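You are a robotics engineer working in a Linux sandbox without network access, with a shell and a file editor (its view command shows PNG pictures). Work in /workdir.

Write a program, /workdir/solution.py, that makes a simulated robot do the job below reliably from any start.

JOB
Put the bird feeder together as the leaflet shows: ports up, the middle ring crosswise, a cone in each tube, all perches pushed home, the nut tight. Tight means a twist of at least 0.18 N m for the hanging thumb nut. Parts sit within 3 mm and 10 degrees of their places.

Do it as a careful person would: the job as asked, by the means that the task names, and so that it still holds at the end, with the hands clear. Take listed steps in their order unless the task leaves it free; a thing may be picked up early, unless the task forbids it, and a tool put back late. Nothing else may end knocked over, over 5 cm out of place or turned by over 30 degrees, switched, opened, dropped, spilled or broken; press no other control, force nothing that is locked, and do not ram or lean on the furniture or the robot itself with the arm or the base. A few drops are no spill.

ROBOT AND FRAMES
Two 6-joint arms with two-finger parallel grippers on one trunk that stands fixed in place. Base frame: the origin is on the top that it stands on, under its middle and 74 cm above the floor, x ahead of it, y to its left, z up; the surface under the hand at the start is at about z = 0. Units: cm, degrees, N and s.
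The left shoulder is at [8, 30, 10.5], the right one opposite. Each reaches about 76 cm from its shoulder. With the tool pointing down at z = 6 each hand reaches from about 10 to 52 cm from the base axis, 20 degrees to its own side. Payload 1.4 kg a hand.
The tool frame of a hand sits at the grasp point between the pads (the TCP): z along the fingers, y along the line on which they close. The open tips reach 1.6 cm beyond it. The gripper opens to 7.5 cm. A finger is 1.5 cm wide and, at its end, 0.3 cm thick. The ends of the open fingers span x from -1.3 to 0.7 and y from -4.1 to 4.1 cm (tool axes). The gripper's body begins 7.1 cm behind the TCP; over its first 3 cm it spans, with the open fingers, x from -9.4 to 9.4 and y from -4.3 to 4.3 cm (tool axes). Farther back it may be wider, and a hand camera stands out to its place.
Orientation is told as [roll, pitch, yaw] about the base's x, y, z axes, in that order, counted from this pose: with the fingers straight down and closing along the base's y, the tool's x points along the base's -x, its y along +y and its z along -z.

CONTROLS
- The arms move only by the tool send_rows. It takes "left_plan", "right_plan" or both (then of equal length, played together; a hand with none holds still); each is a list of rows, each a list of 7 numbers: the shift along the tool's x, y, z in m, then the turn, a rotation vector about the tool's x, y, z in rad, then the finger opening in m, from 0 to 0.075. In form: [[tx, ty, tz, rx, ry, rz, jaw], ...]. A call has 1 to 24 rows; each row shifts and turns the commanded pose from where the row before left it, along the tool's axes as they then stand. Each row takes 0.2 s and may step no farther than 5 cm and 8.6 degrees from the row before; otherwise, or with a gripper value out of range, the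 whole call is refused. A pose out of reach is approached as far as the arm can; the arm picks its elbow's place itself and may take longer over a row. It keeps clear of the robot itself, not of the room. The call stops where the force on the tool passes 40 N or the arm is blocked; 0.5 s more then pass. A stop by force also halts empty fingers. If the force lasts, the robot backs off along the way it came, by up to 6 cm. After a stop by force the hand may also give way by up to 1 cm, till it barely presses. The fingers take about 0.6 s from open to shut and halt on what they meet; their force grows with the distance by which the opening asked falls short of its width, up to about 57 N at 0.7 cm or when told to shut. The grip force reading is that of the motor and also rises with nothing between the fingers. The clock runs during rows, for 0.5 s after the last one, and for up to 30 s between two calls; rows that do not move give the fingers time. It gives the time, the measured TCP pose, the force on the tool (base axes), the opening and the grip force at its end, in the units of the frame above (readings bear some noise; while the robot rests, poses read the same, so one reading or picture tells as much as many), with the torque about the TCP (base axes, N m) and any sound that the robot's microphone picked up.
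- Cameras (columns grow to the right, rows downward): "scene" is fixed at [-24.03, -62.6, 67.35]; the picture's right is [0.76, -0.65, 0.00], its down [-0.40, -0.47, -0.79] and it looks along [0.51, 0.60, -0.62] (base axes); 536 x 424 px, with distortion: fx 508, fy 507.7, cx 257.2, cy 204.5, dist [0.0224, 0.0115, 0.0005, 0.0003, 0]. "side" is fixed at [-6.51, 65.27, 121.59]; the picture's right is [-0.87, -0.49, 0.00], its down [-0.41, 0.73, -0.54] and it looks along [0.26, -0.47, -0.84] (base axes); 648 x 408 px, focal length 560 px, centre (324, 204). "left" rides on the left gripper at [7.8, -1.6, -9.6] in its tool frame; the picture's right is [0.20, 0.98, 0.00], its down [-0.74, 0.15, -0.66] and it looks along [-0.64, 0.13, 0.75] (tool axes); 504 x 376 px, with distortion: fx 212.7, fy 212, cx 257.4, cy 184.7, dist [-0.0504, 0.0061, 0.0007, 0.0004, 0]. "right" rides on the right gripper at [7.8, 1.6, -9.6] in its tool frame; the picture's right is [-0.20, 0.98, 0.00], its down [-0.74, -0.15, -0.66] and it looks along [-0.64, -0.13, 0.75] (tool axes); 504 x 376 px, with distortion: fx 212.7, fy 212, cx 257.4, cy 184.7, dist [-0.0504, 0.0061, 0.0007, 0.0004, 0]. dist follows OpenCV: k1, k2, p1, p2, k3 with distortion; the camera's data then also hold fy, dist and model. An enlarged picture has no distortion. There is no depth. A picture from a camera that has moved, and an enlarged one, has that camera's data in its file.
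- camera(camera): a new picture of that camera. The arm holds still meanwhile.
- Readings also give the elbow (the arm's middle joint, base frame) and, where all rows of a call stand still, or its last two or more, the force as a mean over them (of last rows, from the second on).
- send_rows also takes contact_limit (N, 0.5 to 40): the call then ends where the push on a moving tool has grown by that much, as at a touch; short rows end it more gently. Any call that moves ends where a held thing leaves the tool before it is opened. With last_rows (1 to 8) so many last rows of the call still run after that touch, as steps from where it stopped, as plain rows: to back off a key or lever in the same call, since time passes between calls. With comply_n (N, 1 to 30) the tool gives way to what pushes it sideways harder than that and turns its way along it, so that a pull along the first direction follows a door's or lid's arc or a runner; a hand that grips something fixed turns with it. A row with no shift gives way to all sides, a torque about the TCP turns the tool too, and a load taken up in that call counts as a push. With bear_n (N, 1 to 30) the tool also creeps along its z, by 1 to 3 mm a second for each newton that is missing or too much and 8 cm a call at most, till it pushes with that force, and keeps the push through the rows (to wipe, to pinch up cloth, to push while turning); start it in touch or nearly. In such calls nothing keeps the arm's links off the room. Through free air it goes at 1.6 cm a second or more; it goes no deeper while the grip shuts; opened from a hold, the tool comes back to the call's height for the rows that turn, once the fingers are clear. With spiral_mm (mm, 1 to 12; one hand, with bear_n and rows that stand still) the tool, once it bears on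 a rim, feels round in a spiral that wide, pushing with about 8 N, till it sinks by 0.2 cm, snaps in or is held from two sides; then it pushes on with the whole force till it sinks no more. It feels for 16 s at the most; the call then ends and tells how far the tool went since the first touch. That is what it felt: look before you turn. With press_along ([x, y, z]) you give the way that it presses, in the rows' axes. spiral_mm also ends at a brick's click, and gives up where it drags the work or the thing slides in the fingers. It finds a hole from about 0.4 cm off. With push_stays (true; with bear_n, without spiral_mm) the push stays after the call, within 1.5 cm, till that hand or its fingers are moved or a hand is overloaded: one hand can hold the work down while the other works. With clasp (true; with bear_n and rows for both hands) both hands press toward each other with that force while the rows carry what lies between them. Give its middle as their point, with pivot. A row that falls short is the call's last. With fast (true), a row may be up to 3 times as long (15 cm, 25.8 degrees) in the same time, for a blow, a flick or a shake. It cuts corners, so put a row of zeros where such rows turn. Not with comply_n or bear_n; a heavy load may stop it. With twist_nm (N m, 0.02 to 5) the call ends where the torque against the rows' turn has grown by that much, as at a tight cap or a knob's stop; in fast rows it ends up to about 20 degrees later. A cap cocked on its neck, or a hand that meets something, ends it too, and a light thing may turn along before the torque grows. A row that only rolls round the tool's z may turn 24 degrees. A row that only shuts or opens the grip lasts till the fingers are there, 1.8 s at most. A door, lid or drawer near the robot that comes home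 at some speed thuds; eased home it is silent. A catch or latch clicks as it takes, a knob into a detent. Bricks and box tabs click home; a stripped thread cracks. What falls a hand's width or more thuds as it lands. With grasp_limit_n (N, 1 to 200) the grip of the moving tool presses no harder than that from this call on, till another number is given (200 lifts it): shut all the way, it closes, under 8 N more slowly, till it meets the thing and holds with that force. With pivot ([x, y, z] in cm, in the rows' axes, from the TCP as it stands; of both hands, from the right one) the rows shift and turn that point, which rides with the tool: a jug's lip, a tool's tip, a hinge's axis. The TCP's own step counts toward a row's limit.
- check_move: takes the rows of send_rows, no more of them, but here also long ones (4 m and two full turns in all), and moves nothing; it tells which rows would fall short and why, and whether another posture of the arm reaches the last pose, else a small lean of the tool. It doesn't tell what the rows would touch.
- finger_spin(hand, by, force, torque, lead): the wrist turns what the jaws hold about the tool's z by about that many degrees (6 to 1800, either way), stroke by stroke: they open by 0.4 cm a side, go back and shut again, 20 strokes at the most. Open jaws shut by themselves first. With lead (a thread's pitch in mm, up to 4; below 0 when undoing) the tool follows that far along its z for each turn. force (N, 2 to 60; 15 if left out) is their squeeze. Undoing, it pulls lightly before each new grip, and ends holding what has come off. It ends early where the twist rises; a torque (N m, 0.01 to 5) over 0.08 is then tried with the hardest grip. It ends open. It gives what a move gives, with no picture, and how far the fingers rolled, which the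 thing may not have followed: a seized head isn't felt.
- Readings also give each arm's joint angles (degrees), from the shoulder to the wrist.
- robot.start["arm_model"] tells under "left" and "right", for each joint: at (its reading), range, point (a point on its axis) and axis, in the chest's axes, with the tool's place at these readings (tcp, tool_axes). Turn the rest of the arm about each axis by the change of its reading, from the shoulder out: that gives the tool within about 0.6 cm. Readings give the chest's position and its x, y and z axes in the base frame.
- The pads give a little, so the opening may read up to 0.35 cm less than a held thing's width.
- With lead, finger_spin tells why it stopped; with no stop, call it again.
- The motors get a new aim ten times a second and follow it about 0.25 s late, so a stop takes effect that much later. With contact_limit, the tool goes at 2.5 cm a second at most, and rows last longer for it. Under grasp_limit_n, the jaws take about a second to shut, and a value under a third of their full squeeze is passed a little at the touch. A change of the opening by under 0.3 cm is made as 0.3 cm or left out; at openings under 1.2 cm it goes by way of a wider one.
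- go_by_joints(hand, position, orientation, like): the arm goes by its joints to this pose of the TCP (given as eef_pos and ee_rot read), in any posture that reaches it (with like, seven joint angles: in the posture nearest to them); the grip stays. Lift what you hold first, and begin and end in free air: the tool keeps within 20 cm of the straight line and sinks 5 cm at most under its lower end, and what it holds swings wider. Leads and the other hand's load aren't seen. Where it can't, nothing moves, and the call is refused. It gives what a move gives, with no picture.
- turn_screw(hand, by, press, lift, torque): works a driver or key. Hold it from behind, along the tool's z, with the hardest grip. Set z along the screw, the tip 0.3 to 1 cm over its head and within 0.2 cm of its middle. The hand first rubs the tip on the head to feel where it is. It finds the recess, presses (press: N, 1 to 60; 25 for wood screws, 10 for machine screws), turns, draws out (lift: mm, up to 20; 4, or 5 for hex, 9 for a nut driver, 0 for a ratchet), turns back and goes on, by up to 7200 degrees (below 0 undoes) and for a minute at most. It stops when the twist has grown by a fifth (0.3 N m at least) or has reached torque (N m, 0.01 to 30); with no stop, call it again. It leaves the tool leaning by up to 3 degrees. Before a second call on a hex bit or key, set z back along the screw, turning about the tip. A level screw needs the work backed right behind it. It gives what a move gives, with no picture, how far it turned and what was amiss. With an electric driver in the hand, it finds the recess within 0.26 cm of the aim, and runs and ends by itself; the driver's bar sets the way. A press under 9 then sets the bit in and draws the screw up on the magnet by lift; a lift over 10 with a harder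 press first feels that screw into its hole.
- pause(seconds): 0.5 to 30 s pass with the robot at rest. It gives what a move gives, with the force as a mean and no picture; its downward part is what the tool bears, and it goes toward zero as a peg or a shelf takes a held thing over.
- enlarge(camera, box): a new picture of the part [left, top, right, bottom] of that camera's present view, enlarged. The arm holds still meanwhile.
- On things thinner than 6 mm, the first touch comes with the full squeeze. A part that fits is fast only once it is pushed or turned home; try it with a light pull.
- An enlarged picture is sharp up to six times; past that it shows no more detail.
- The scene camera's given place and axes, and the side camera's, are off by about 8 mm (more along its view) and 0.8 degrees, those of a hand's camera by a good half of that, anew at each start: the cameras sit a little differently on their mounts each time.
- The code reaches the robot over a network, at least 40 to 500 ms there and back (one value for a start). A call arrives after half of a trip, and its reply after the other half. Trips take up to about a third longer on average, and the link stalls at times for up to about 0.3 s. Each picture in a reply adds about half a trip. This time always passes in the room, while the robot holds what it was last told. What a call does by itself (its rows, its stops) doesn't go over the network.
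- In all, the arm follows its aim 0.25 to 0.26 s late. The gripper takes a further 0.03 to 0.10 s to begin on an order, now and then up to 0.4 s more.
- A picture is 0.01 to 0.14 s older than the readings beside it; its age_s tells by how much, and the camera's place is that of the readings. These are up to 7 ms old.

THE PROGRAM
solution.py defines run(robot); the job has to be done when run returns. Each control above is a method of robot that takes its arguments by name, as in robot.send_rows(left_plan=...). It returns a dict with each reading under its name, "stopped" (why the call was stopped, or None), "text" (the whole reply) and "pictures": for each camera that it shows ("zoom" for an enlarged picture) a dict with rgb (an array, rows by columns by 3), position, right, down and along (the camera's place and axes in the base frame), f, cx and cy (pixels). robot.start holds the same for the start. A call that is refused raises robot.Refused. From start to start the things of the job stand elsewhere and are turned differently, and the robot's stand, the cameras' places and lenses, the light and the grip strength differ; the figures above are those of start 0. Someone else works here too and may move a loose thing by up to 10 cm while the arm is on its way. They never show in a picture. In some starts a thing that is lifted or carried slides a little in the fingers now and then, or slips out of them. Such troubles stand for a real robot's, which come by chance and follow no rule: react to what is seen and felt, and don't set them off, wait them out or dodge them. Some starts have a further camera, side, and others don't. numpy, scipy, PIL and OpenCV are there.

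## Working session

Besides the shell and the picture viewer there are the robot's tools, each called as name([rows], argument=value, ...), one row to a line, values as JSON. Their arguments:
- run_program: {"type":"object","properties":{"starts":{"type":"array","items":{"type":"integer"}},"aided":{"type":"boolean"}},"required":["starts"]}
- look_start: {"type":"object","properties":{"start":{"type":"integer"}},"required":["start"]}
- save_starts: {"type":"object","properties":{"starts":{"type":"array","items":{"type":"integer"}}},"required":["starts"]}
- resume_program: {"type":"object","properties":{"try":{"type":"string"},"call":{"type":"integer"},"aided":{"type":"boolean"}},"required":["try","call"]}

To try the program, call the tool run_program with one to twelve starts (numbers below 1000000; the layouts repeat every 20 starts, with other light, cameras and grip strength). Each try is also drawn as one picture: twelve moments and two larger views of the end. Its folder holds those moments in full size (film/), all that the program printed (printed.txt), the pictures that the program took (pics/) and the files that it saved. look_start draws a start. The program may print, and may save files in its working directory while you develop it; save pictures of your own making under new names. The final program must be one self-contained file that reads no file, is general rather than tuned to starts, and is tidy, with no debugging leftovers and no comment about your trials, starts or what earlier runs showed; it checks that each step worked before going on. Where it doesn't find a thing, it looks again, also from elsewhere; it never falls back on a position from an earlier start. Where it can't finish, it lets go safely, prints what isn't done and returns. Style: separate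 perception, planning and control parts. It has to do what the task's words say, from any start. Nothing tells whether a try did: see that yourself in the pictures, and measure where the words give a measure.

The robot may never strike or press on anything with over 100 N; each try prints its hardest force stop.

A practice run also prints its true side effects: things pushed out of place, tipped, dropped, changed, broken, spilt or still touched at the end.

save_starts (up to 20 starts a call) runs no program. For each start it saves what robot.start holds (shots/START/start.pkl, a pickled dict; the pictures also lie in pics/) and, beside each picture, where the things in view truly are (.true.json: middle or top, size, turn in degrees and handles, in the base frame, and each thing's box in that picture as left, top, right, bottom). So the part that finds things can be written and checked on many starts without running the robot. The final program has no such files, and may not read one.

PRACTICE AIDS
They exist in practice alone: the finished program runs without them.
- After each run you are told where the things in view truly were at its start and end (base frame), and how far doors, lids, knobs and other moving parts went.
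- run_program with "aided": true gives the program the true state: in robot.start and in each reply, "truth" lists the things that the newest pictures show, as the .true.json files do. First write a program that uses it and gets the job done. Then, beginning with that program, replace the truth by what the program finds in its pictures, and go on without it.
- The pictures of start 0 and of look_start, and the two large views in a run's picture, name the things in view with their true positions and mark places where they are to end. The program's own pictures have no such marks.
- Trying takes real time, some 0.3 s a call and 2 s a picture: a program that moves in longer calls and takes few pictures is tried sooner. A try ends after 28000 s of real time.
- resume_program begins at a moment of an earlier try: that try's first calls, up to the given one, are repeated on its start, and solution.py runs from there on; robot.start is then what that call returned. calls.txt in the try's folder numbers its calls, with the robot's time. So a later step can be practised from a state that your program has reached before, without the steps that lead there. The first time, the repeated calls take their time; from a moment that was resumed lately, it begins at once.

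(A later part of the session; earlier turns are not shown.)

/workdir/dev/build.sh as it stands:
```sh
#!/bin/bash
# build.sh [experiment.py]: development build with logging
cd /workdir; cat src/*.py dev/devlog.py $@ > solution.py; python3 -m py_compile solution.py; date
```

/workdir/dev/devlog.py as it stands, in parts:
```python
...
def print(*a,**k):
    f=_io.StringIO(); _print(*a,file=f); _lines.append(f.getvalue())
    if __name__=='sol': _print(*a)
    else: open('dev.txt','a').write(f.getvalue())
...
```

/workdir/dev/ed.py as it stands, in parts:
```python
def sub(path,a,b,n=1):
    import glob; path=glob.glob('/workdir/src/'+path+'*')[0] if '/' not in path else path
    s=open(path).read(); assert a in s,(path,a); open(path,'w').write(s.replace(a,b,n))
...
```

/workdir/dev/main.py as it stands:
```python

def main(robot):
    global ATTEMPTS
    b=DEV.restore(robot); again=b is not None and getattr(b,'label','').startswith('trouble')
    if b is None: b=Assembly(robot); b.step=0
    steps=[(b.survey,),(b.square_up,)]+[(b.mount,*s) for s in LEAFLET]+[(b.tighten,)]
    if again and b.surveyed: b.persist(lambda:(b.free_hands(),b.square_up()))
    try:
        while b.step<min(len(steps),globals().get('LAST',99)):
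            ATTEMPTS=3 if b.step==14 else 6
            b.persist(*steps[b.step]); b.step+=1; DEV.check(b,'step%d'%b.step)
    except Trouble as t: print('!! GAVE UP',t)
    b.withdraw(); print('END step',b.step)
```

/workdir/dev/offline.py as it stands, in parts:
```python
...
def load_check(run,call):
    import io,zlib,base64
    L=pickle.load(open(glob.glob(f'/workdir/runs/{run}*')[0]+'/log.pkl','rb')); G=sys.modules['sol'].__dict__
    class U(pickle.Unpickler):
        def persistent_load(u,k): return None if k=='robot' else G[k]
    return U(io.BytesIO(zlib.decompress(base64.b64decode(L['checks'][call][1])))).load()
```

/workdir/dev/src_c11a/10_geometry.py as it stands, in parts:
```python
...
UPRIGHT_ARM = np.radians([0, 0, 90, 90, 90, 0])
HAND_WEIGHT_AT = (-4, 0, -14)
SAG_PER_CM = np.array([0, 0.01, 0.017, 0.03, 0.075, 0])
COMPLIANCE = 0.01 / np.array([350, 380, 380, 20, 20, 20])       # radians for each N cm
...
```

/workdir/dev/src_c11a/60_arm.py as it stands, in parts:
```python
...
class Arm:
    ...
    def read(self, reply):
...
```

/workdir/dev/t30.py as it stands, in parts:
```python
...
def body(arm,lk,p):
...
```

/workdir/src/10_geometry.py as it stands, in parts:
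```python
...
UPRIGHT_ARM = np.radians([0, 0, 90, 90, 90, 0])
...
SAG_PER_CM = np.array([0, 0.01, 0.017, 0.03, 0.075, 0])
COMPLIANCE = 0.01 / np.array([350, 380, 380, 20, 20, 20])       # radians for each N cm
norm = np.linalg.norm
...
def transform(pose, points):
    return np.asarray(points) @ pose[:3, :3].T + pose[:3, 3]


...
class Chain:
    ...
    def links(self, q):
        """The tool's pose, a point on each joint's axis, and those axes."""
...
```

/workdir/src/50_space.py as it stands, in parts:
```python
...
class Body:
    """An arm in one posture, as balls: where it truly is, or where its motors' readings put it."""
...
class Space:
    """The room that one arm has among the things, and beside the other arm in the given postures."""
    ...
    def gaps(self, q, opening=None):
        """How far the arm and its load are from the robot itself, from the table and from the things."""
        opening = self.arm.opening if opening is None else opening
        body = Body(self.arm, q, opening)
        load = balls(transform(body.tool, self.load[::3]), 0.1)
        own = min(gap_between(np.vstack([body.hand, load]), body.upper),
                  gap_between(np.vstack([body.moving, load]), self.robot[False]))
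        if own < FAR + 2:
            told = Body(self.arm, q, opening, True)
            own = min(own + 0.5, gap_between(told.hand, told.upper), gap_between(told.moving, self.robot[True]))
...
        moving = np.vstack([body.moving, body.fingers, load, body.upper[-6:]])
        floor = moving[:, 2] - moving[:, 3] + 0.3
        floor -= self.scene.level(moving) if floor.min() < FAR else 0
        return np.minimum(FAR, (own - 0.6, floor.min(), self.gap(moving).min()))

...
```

```bash
cd /workdir/dev && PYTHONPATH=. python3 - <<'E'
from ed import *
sub('50','''        moving = np.vstack([body.moving, body.fingers, load, body.upper[-6:]])
''','''        own = min(own, norm((transform(body.tool, WRIST_AT) - self.arm.foot)[:2]) - 1)     # a dead point of the arm
        moving = np.vstack([body.moving, body.fingers, load, body.upper[-6:]])
''')
sub('10','''HAND_WEIGHT_AT = (-4, 0, -14)
''','''WRIST_AT, HAND_WEIGHT_AT = (-4.4, 0, -16.6), (-4, 0, -14)
''')
E
cd /workdir; grep -n "0.42" src/70_work.py; python3 dev/lint.py; cat src/55_plan.py
```

```text
268:        if guess.support < max(part.kind.proof, 0.42):
unused []


# ======================================================================================
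# Planning: where to look from, how to grasp, where to work
# ======================================================================================

SIGHT = np.array([1.8, 0, 3.0])         # the camera has a free view through this point of the tool
HOVER = shift(4.5 * Z)
CHANCE = np.random.default_rng(0)


def climb(merit, low, high, draws=1000, steps=120):
    """The values in these bounds with the highest merit found; None if none has any."""
    starts = CHANCE.uniform(low, high, (draws, len(low)))
    peaks = []
    for best, values in sorted(((merit(values), values) for values in starts), key=lambda peak: -peak[0])[:4]:
        for size in np.geomspace(0.06, 0.01, steps):
            step = np.clip(values + CHANCE.normal(0, size * np.subtract(high, low)), low, high)
            best, values = max((best, values), (merit(step), step), key=lambda peak: peak[0])
        peaks.append((best, values))
    best, values = max(peaks, key=lambda peak: peak[0])
    print("   climb", merit.__qualname__.split(".")[0], np.array([peak[0] for peak in peaks]), values.round())  # DEV
    return values if best > 0 else None


def aimed(arm, target, aside, tilt, lean, roll, distance):
    """A pose of the hand from which its camera looks at the target."""
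    eye = arm.camera[:3, 3]
    return (hand_pose(target, heading(target - arm.foot) + aside, tilt) @ turn(X, lean) @ turn(Z, roll)
            @ shift(-eye - distance * unit(SIGHT - eye)))


def detail(view, points):
    """From 0 to 1, how well a view shows each of these points of the table."""
    rays = view.eye - points
    free = read_pixels(view.free, view.project(points)[None])[0] * (-rays @ view.pose[:3, 2] > 1)
    return free * np.minimum(1, np.maximum(unit(rays)[:, 2], points[:, 2] > 8) * 900 / np.sum(rays ** 2, 1))


def survey_postures(space, points, count, tilts=(-25, 30), clearance=3.5):
    """Postures whose views between them show the points several times over."""
    arm, options = space.arm, []
    for _ in range(6000):
        tool = aimed(arm, CHANCE.choice(points), *CHANCE.uniform((-180, tilts[0], -30, 0, 23), (180, tilts[1], 30, 0, 34)))
        if len(options) < 10 * count + 20 and space.comfort(tool, clearance=clearance) > 0.45:
            options.append((arm.chain.reach(tool), detail(arm.prospect(tool), points)))
    wanted, chosen = np.ones(len(points)), []
    while options and len(chosen) < count:
        q, shown = options.pop(np.argmax([wanted @ shown for _, shown in options]))
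        wanted *= 1 - 0.5 * shown
        chosen.append(q)
    return chosen


def tour(start, postures):
    """The postures in an order that keeps the way short."""
    order, left = [start], list(postures)
    while left:
        order.append(left.pop(np.argmin([travel(order[-1], q) for q in left])))
    return order[1:]


def grasp_at(point, azimuth, tilt):
    """The hand with its finger tips either side of the point."""
    return hand_pose(point, azimuth, tilt) @ shift((-np.clip(tilt / 75, -0.5, 0.56), 0, -1.58))


def grasp_of(kind, azimuth, tilt, foot=(0, 0, 0)):
    """The hand that holds such a part upright with its foot there."""
    return grasp_at(foot + kind.grip * Z + kind.bite * direction(azimuth), azimuth, tilt)


def opening_for(kind):
    return min(OPEN, kind.width + 1.8)


def viewing_opening(kind):
    """An opening with which the fingers leave the view on such a part free."""
    return min(OPEN, 4 * kind.width)


def crossing(scene, arm, spot):
    """By how many degrees the arm has to swing past the base to get there."""
    inward = -np.sign(arm.foot[1])
    return max(0, inward * (heading(spot - arm.foot) - heading(scene.base.middle - arm.foot)))


def ease_of(space, tool, kind):
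    """How comfortable it is to come down to a pose from above, and to shut the fingers on such a part."""
    ease, wide = 1, opening_for(kind)
    for height, opening, clearance in ((0, wide, 0.2), (0, (wide + kind.width) / 2, 0.1), (0, kind.width, 0.1),
                                       (1.5, wide, 0.2), (3, wide, 0.2), (HOVER[2, 3], viewing_opening(kind), 0.2)):
        ease = ease and min(ease, space.comfort(shift(height * Z) @ tool, opening, clearance))
    return ease / (1 + crossing(space.scene, space.arm, tool[:3, 3]) / 20)


def meeting(scene, ring, perch, side):
    """Poses of the ring and of the perch in its socket's mouth that suit both arms."""
    arms = holder, pusher = ring.carrier, perch.carrier
    spaces = [Space(arm, scene, partner=[]) for arm in arms]
    mouth = socket_pose(side, 0)
    across = heading((inverse(ring.pose @ mouth))[:3, 1]) - heading(inverse(perch.pose)[:3, 2])

    def poses(values):
        *spot, aside, tilt, roll, twist = values
        place = hand_pose(spot, heading(spot - holder.foot) + aside, tilt) @ turn(Z, roll) @ ring.pose
        return place, mouth @ turn(Z, across + twist)

    def merit(values):
        place, seat = poses(values)
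        socket, postures, ease = place @ seat, [], 1
        tools = [place @ inverse(ring.pose)] + [socket @ shift(out * Z) @ inverse(perch.pose) for out in (-1.8, PERCH_CLEAR)]
        for arm, tool, push in zip((holder, pusher, pusher), tools, (PERCH_PUSH, -PERCH_PUSH, 0)):
            q = arm.chain.reach(tool, -20)
            if q is None:
                return -9
            strained = q + arm.chain.strain(q, push * socket[:3, 2], inverse(tool) @ socket)
            ease = min(ease, arm.chain.ease(q) / 26, (arm.chain.margin(strained) + 6) / 26)
            postures.append(q)
        if ease < 0.3:
            return ease - 5
        gap = arms_gap(holder, *postures[:2])
        room = min(spaces[0].clearance(postures[0]), spaces[1].clearance(postures[1]),
                   spaces[1].clearance(postures[2]) + 1)
        if min(gap - 0.8, room - 1.5) < 0:
            return min(gap - 0.8, room - 1.5) / 5
        off_base = norm((socket[:3, 3] - scene.base.middle)[:2])
        return (ease + min(gap / 2, 1) + room / FAR + 0.3 * min(off_base / 14, 1) - 2.3
                - 0.004 * sum(crossing(scene, arm, values[:3]) for arm in arms)
                - 0.01 * values[2] - 0.5 * np.sin(np.radians(values[6])) ** 2)

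    for draws in (2500, 5000, 10000):
        values = climb(merit, (12, -28, 6, -80, 0, -150, -90), (48, 28, 35, 80, 90, 150, 270), draws)
        if values is not None:
            return poses(values)
    raise Trouble("no room to bring a perch to its ring")


def lookout(space, points, distances, liking=lambda eye: 1, blinds=()):
    """A posture from which the camera sees all the points, or else most; the present one if that will do."""
    arm = space.arm

    def worth(tool, spare=0.0):
        q, view = arm.chain.reach(tool), arm.prospect(tool)
        if q is None:
            return -9
        seen = view.shows(view.project(points), 15) & unhidden(points, view, [*view.blinds, *blinds])
        lack = np.maximum(0, (np.mean(~seen) - spare, 1 - space.clearance(q, OPEN) / 2.5, 1 - arm.chain.ease(q) / 8)).sum()
        return liking(view.eye) - 0.3 + spare - (1 + 3 * lack if lack else 0)

    def pose(values):
        return aimed(arm, points.mean(0) + values[:3], *values[3:])

    if worth(arm.goal) > 0.5 and norm(arm.prospect(arm.goal).eye - points.mean(0)) < distances[1] + 3:
        return arm.q_goal
    for draws, spare in ((400, 0), (3000, 0), (3000, 0.25)):
        values = climb(lambda values: worth(pose(values), spare), (-8, -8, -10, -90, 0, -25, -40, distances[0]),
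                       (8, 8, 10, 90, 85, 25, 40, distances[1]), draws, 60)
        if values is not None:
            return arm.chain.reach(pose(values))
    return None


def sidestep(space):
    """A posture near the present one that is well clear of everything."""
    arm = space.arm

    def merit(change):
        q = arm.q_goal + change
        spare = min(space.clearance(q) - 3, (arm.chain.ease(q) - 5) / 5, 1)
        return spare + (1 - travel(arm.q_goal, q) / 60 if spare > 0 else 0)

    change = climb(merit, [-0.8] * 6, [0.8] * 6, 150, 40)
    return arm.home if change is None else arm.q_goal + change


def top_grasps(part):
    """(liking, pose of the hand) for taking a part from above."""
    axis = part.place[:3, 2]
    if part.kind is PERCH:
        under = 0.5 if part.middle[2] > 1.5 else 0.25
        return [(1 - abs(tilt + 10) / 30 - abs(lean) / 100, shift(part.middle) @ turn(axis, lean)
                 @ grasp_at(end * axis - under * Z, heading(end * axis), tilt))
                for end in (0.2, -0.2) for tilt in (0, -10, -20) for lean in range(-30, 31, 10)]
    foot, yaw = part.place[:3, 3], heading(part.place[:3, 0])
    if part.tumbled:                    # the fingers stay above its sockets or, if it lies upside down, beside them
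        if axis[2] > -0.3:
            grasps = [grasp_at(2.1 * Z + 0.3 * np.sign(tilt) * direction(aside), aside, tilt)
                      for aside in range(0, 360, 6) for tilt in range(-45, 91, 15)]
        else:
            grasps = [RING_FLIP @ grasp_at(1.2 * Z, side + aside, tilt)
                      for side in (0, 180) for aside in range(-45, 46, 15) for tilt in (-30, 55)]
        return [(1 - abs(tool[2, 1]) - abs(tool[2, 0] - 0.5) / 3, tool)
                for tool in part.place @ grasps if abs(tool[2, 1]) < 0.3]
    if abs(axis[2]) < 0.9:
        return [(0.5 + under - (abs(tilt) + abs(lean)) / 100, shift(part.middle) @ turn(axis, lean)
                 @ grasp_at(0.3 * axis - under * Z, heading(end * axis), tilt))
                for end in (1, -1) for under in (0.5, 0.25) for tilt in (0, 15, -15) for lean in range(-30, 31, 15)]
    if part.kind in RINGS:
        return [(1 - (abs(tilt) + abs(aside)) / 100, grasp_at(foot + 0.5 * Z, yaw + side + aside, tilt))
                for side in (0, 180) for aside in range(-45, 46, 15) for tilt in range(-30, 21, 10)]
    return [(1 - abs(tilt) / 150 - abs(off) / 2, grasp_at(foot + part.kind.grip * Z, azimuth, tilt) @ shift(off * X))
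            for azimuth in range(0, 360, 10) for tilt in range(-30, 31, 15) for off in (0, 0.3, -0.3)]


def from_above(scene, parts, arms):
    """(ease, arm, part, pose of the hand) for the one of the parts that is handiest from above."""
    options = []
    for part, arm in itertools.product(parts, arms):
        space = Space(arm, scene, without=[part], partner=[])
        options += [(ease_of(space, tool, part.kind) * liking * CHANCE.uniform(0.95, 1), arm, part, tool)
                    for liking, tool in top_grasps(part)]
    return max(options, key=lambda option: option[0], default=(0, None, None, None))


def threading_ways(scene, kind, seat):
    """(ease, arm, grasp, yaw of the part) for bringing a part down the rod to that pose."""
    foot, ways = scene.base.place[:3, 3], []
    for arm in scene.arms:
        space = Space(arm, scene, without=[scene.held_by(arm), scene.base], partner=[])
        for tilt, azimuth in itertools.product(kind.tilts, range(-120, 121, 6)):
            ease = min(space.comfort(grasp_of(kind, azimuth, tilt, foot + height * Z), OPEN, 0.6)
                       for height in np.linspace(seat[2, 3], ROD_TOP + 2.5, 4))
            aside = wrapped(azimuth - heading(seat[:3, 0]), 180) if kind.period > 1 else 0
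            if ease and abs(aside) < 58:
                ease *= 1 - (abs(aside) + abs(wrapped(azimuth - heading(foot - arm.foot)))) / 400
                ways.append((ease * CHANCE.uniform(0.93, 1), arm, grasp_of(kind, aside, tilt), azimuth - aside))
    if not ways:
        raise Trouble(f"no hand can bring the {kind.name} down the rod")
    return sorted(ways, key=lambda way: -way[0])


def stroke_range(scene, arm, grasp, heights):
    """The yaws, in clockwise order, through which a hand with that grasp can turn the nut."""
    space = Space(arm, scene, without=[scene.held_by(arm)], partner=[])
    spots = transform(scene.base.place, np.outer(heights, Z))

    def free(yaw):
        postures = [arm.chain.reach(shift(spot) @ turn(Z, yaw) @ grasp) for spot in spots]
        return all(q is not None and arm.chain.ease(q) > 8 and space.clearance(q, 4) > 0.3 for q in postures)

    runs = [list(run) for is_free, run in itertools.groupby(range(150, -151, -3), free) if is_free]
    return max(runs, key=len, default=[0])


def holding(part, spot, yaw):
    """The pose of the hand that holds its part upright at the spot."""
    return shift(spot) @ turn(Z, yaw) @ inverse(part.pose)


def palm_gap(part):
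    """How far the edge of the hand's body stays from the axis of the part that it holds."""
    axis = inverse(part.pose)
    return -transform(axis, PALM_EDGE)[:2] @ unit(axis[:2, 2])


def handiest(scene, parts, ways):
    """(ease, arm, part, its pose, grasp, yaw on the rod) for taking up one of the parts in one of the ways.

    A part looks the same from several sides, so its pose may be told as turned.
    """
    distinct = {}
    for ease, arm, grasp, yaw in ways:
        distinct.setdefault((arm, grasp.round(3).tobytes()), (ease, arm, grasp, yaw))
    options = []
    for part in parts:
        spaces = {arm: Space(arm, scene, without=[part], partner=[]) for arm in scene.arms}
        for angle in range(0, 360, max(part.kind.period, 10)):
            pose = part.place @ turn(Z, angle)
            options += [(ease * ease_of(spaces[arm], pose @ grasp, part.kind), arm, part, pose, grasp, yaw)
                        for ease, arm, grasp, yaw in distinct.values()]
    best = max(options, key=lambda option: option[0])
    print("   handiest", best[1].name, round(best[0], 2), round(best[-1]))  # DEV
    return best


def staging_place(scene, part, taker, grasp):
    """Where a held part can be set down so that an arm can take it up with that grasp, or None."""
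    giver, kind = part.carrier, part.kind
    spaces = [Space(arm, scene, without=[part], partner=[]) for arm in (giver, taker)]
    corners, outline = np.concatenate(scene.trays), kind.points[::5]

    def place(values):
        spot = scene.under(values)
        azimuth = heading(spot - taker.foot) + values[2]
        return shift(spot) @ turn(Z, azimuth - heading(grasp[:3, 2])) @ part.rest

    def turned(values):
        return place(values) @ turn(Z, values[3] // kind.period * kind.period)

    def merit(values):
        room = min(3, spaces[0].gap(balls(transform(place(values), outline), 0)).min())
        ease = ease_of(spaces[1], place(values) @ grasp, kind) if room > 1.2 else 0
        return ease and ease * room * ease_of(spaces[0], turned(values) @ inverse(part.pose), kind)

    values = climb(merit, (*corners.min(0) - 3, -60, 0), (*corners.max(0) + 3, 60, 359), 3000, 40)
    return None if values is None else turned(values)


def spare_place(scene, part):
    """Where a held part can be set down out of the way, if need be where it came from.

    A ring that had tumbled goes down as nearly upright as may be, so that it settles on its foot.
    """
    arm, kind = part.carrier, part.kind
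    space, corners = Space(arm, scene, without=[part], partner=[]), np.concatenate(scene.trays)
    lying = np.eye(4) if kind in RINGS else make_pose(part.origin[:3, :3])
    closing, most_lean = part.pose[1, :3], 90 * Part(kind, part.origin).tumbled

    def place(x, y, yaw, lean=0):
        return shift(scene.under(np.array([x, y]))) @ turn(Z, yaw) @ kind.grounded(lying @ turn(closing, lean))

    def merit(values):
        room = min(FAR, space.gap(balls(transform(place(*values[:3]), kind.points[::5]), 0)).min())
        ease = ease_of(space, place(*values) @ inverse(part.pose), kind) if room > 1.2 else 0
        return ease * room / (1 + norm(values[:2] - part.middle[:2]) / 50 + (values[3] / 35) ** 4)

    values = climb(merit, (*corners.min(0), 0, -most_lean), (*corners.max(0), 360, most_lean), 2000 + 40 * most_lean, 40)
    return part.origin if values is None else place(*values)
```

```bash
cd /workdir && cat dev/offline.py && ls runs | tail -20
```

```text
import glob,pickle,sys,time
def load(upto='99'):
    g={'__name__':'sol'}
    import types
    m=types.ModuleType('sol'); sys.modules['sol']=m
    for f in sorted(glob.glob('/workdir/src/*.py')):
        if f.split('/')[-1][:2]<=upto: exec(compile(open(f).read(),f,'exec'),m.__dict__)
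    exec(compile(open('/workdir/dev/devlog.py').read(),'devlog','exec'),m.__dict__)
    return {k:v for k,v in m.__dict__.items() if not k.startswith('__')}
globals().update(load())
np.set_printoptions(precision=2,suppress=True,linewidth=200)
class Obj: pass
def picture(run,ref):
    return cv2.imdecode(np.fromfile(run+'/views.bin',np.uint8,ref[1],offset=ref[0]) if isinstance(ref,tuple) else ref,1)
class Lazy(View):
    @cached_property
    def rgb(self): return picture(self._run,self._ref)
def lazy(run,d):
    v=Lazy.__new__(Lazy); v.__dict__.update(d); v._ref=v.__dict__.pop('rgb'); v._run=run; v._ridges={}; v.blinds=[]
    return v
def load_run(run):
    if '/' not in run: run=sorted(glob.glob(f'/workdir/runs/{run}*'))[0]
    L=pickle.load(open(run+'/log.pkl','rb')); V=[]
    for d in L['views']:
        v=lazy(run,d); V.append(v)
        for p,w in d.get('hands',[]): v.blinds+=hand_shapes(p,w)
    L['views']=V; A={}
    for d in L['arms']:
        a=Obj(); a.__dict__.update(d)
        for k in('chain','motors'): c=Chain.__new__(Chain); c.__dict__.update(d[k]); setattr(a,k,c)
        A[a.name]=a
    L['arms']=A
    return L
def sheet(ims,cols,out='/workdir/dev/m.png',labels=None,flip=True):
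    h=max(i.shape[0] for i in ims); w=max(i.shape[1] for i in ims); W=np.zeros((h*((len(ims)+cols-1)//cols),w*cols,3),np.uint8)
    for k,i in enumerate(ims):
        W[h*(k//cols):h*(k//cols)+i.shape[0],w*(k%cols):w*(k%cols)+i.shape[1]]=i[::-1,::-1] if flip else i
        if labels: cv2.putText(W,str(labels[k]),(w*(k%cols)+3,h*(k//cols)+13),0,.45,(255,0,0),1,cv2.LINE_AA)
    cv2.imwrite(out,W[...,::-1])

def overlay(view,px,su,scale=1,crop=None):
    im=view.rgb; o=np.zeros(2)
    if crop and len(px):
        c=(px.min(0)+px.max(0))/2; half=max((px.max(0)-px.min(0)).max()/2*1.15,20); o=c-half; scale=crop/(2*half)
        im=cv2.warpAffine(im,np.array([[scale,0,-o[0]*scale],[0,scale,-o[1]*scale]]),(crop,crop),flags=cv2.INTER_CUBIC)
    else: im=cv2.warpAffine(im,np.array([[scale,0,0],[0,scale,0.]]),(int(im.shape[1]*scale),int(im.shape[0]*scale)),flags=cv2.INTER_LINEAR)
    for p,s in zip((px-o)*scale,su): cv2.circle(im,tuple(int(x) for x in p*16),12,(255,255,255) if s>.4 else (255,0,0),-1,cv2.LINE_AA,4)
    return im
def fit_images(rec,V,**k): return [overlay(V[i],px,su,**k) for i,_,px,su in rec['views']]
def rectify(v,T,a,b,ra,rb,o=np.zeros(3),s=50):
    A,B=np.meshgrid(np.arange(ra[0],ra[1],1/s),np.arange(rb[0],rb[1],1/s))
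    im=read_pixels(v.rgb,v.project(transform(T,o+A[...,None]*a+B[...,None]*b))); im=np.uint8(255*(im/255.)**.6)
    for k in range(int(np.ceil(ra[0])),int(ra[1])+1):
        for m in range(int(np.ceil(rb[0])),int(rb[1])+1): cv2.circle(im,(int((k-ra[0])*s),int((m-rb[0])*s)),1,(255,0,0) if k and m else (0,255,0),-1)
        cv2.putText(im,str(k),(int((k-ra[0])*s),10),0,.35,(255,0,0),1)
    for m in range(int(np.ceil(rb[0])),int(rb[1])+1): cv2.putText(im,str(m),(0,int((m-rb[0])*s)),0,.35,(255,0,0),1)
    return im
def load_check(run,call):
    import io,zlib,base64
    L=pickle.load(open(glob.glob(f'/workdir/runs/{run}*')[0]+'/log.pkl','rb')); G=sys.modules['sol'].__dict__
    class U(pickle.Unpickler):
        def persistent_load(u,k): return None if k=='robot' else G[k]
    return U(io.BytesIO(zlib.decompress(base64.b64decode(L['checks'][call][1])))).load()
029_start97
029_start98
029_start99
030_start106
030_start107
030_start109
030_start110
030_start111
030_start113
030_start115
030_start116
030_start118
030_start120
030_start121
030_start122
031_start115
032_start115
033_start115
034_start115
035_start120
```

```bash
cd /workdir/dev && grep "== call" ../runs/030_start106/dev.txt | head -3; PYTHONPATH=. python3 - <<'E'
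from offline import *
import re
c=int(re.findall(r'== call (\d+)',open('/workdir/runs/030_start106/dev.txt').read())[1])
j=load_check('030_start106',c)
for a in j.arms:
    s=Space(a,j.scene); b=Body(a,a.q)
    print(s.gaps(a.q), transform(b.tool,WRIST_AT), a.chain.links(a.q)[1][3:5])
E
cd /workdir; dev/build.sh dev/main.py; df -h /workdir | tail -1; du -sh runs
```

```text
== call 40 trouble t=52 real 84
== call 176 step1 t=243 real 652
== call 202 step2 t=310 real 715
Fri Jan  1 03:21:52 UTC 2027
/dev/vda        252G   24G   58G  30% /
23G	runsTraceback (most recent call last):
  File "<stdin>", line 1, in <module>
  File "/workdir/dev/offline.py", line 10, in <module>
    globals().update(load())
                     ~~~~^^
  File "/workdir/dev/offline.py", line 7, in load
    if f.split('/')[-1][:2]<=upto: exec(compile(open(f).read(),f,'exec'),m.__dict__)
                                   ~~~~^^^^^^^^^^^^^^^^^^^^^^^^^^^^^^^^^^^^^^^^^^^^^
  File "/workdir/src/00_head.py", line 9, in <module>
    import cv2
ModuleNotFoundError: No module named 'cv2'
```

```bash
cd /workdir/dev && echo $PYTHONPATH; PYTHONPATH=.:$PYTHONPATH python3 - <<'E'
from offline import *
j=load_check('030_start106',176)
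for a in j.arms:
    s=Space(a,j.scene); b=Body(a,a.q)
    print(s.gaps(a.q), transform(b.tool,WRIST_AT), a.chain.links(a.q)[1][3:5])
E
```

```text
[5. 5. 5.] [ 9.69 17.1  25.33] [[ 7.7  23.16 29.12]
 [10.22 15.18 28.74]]
[3.51 5.   5.  ] [  3.46 -25.82  33.81] [[  4.84 -29.87  39.88]
 [  2.25 -22.83  36.1 ]]
```

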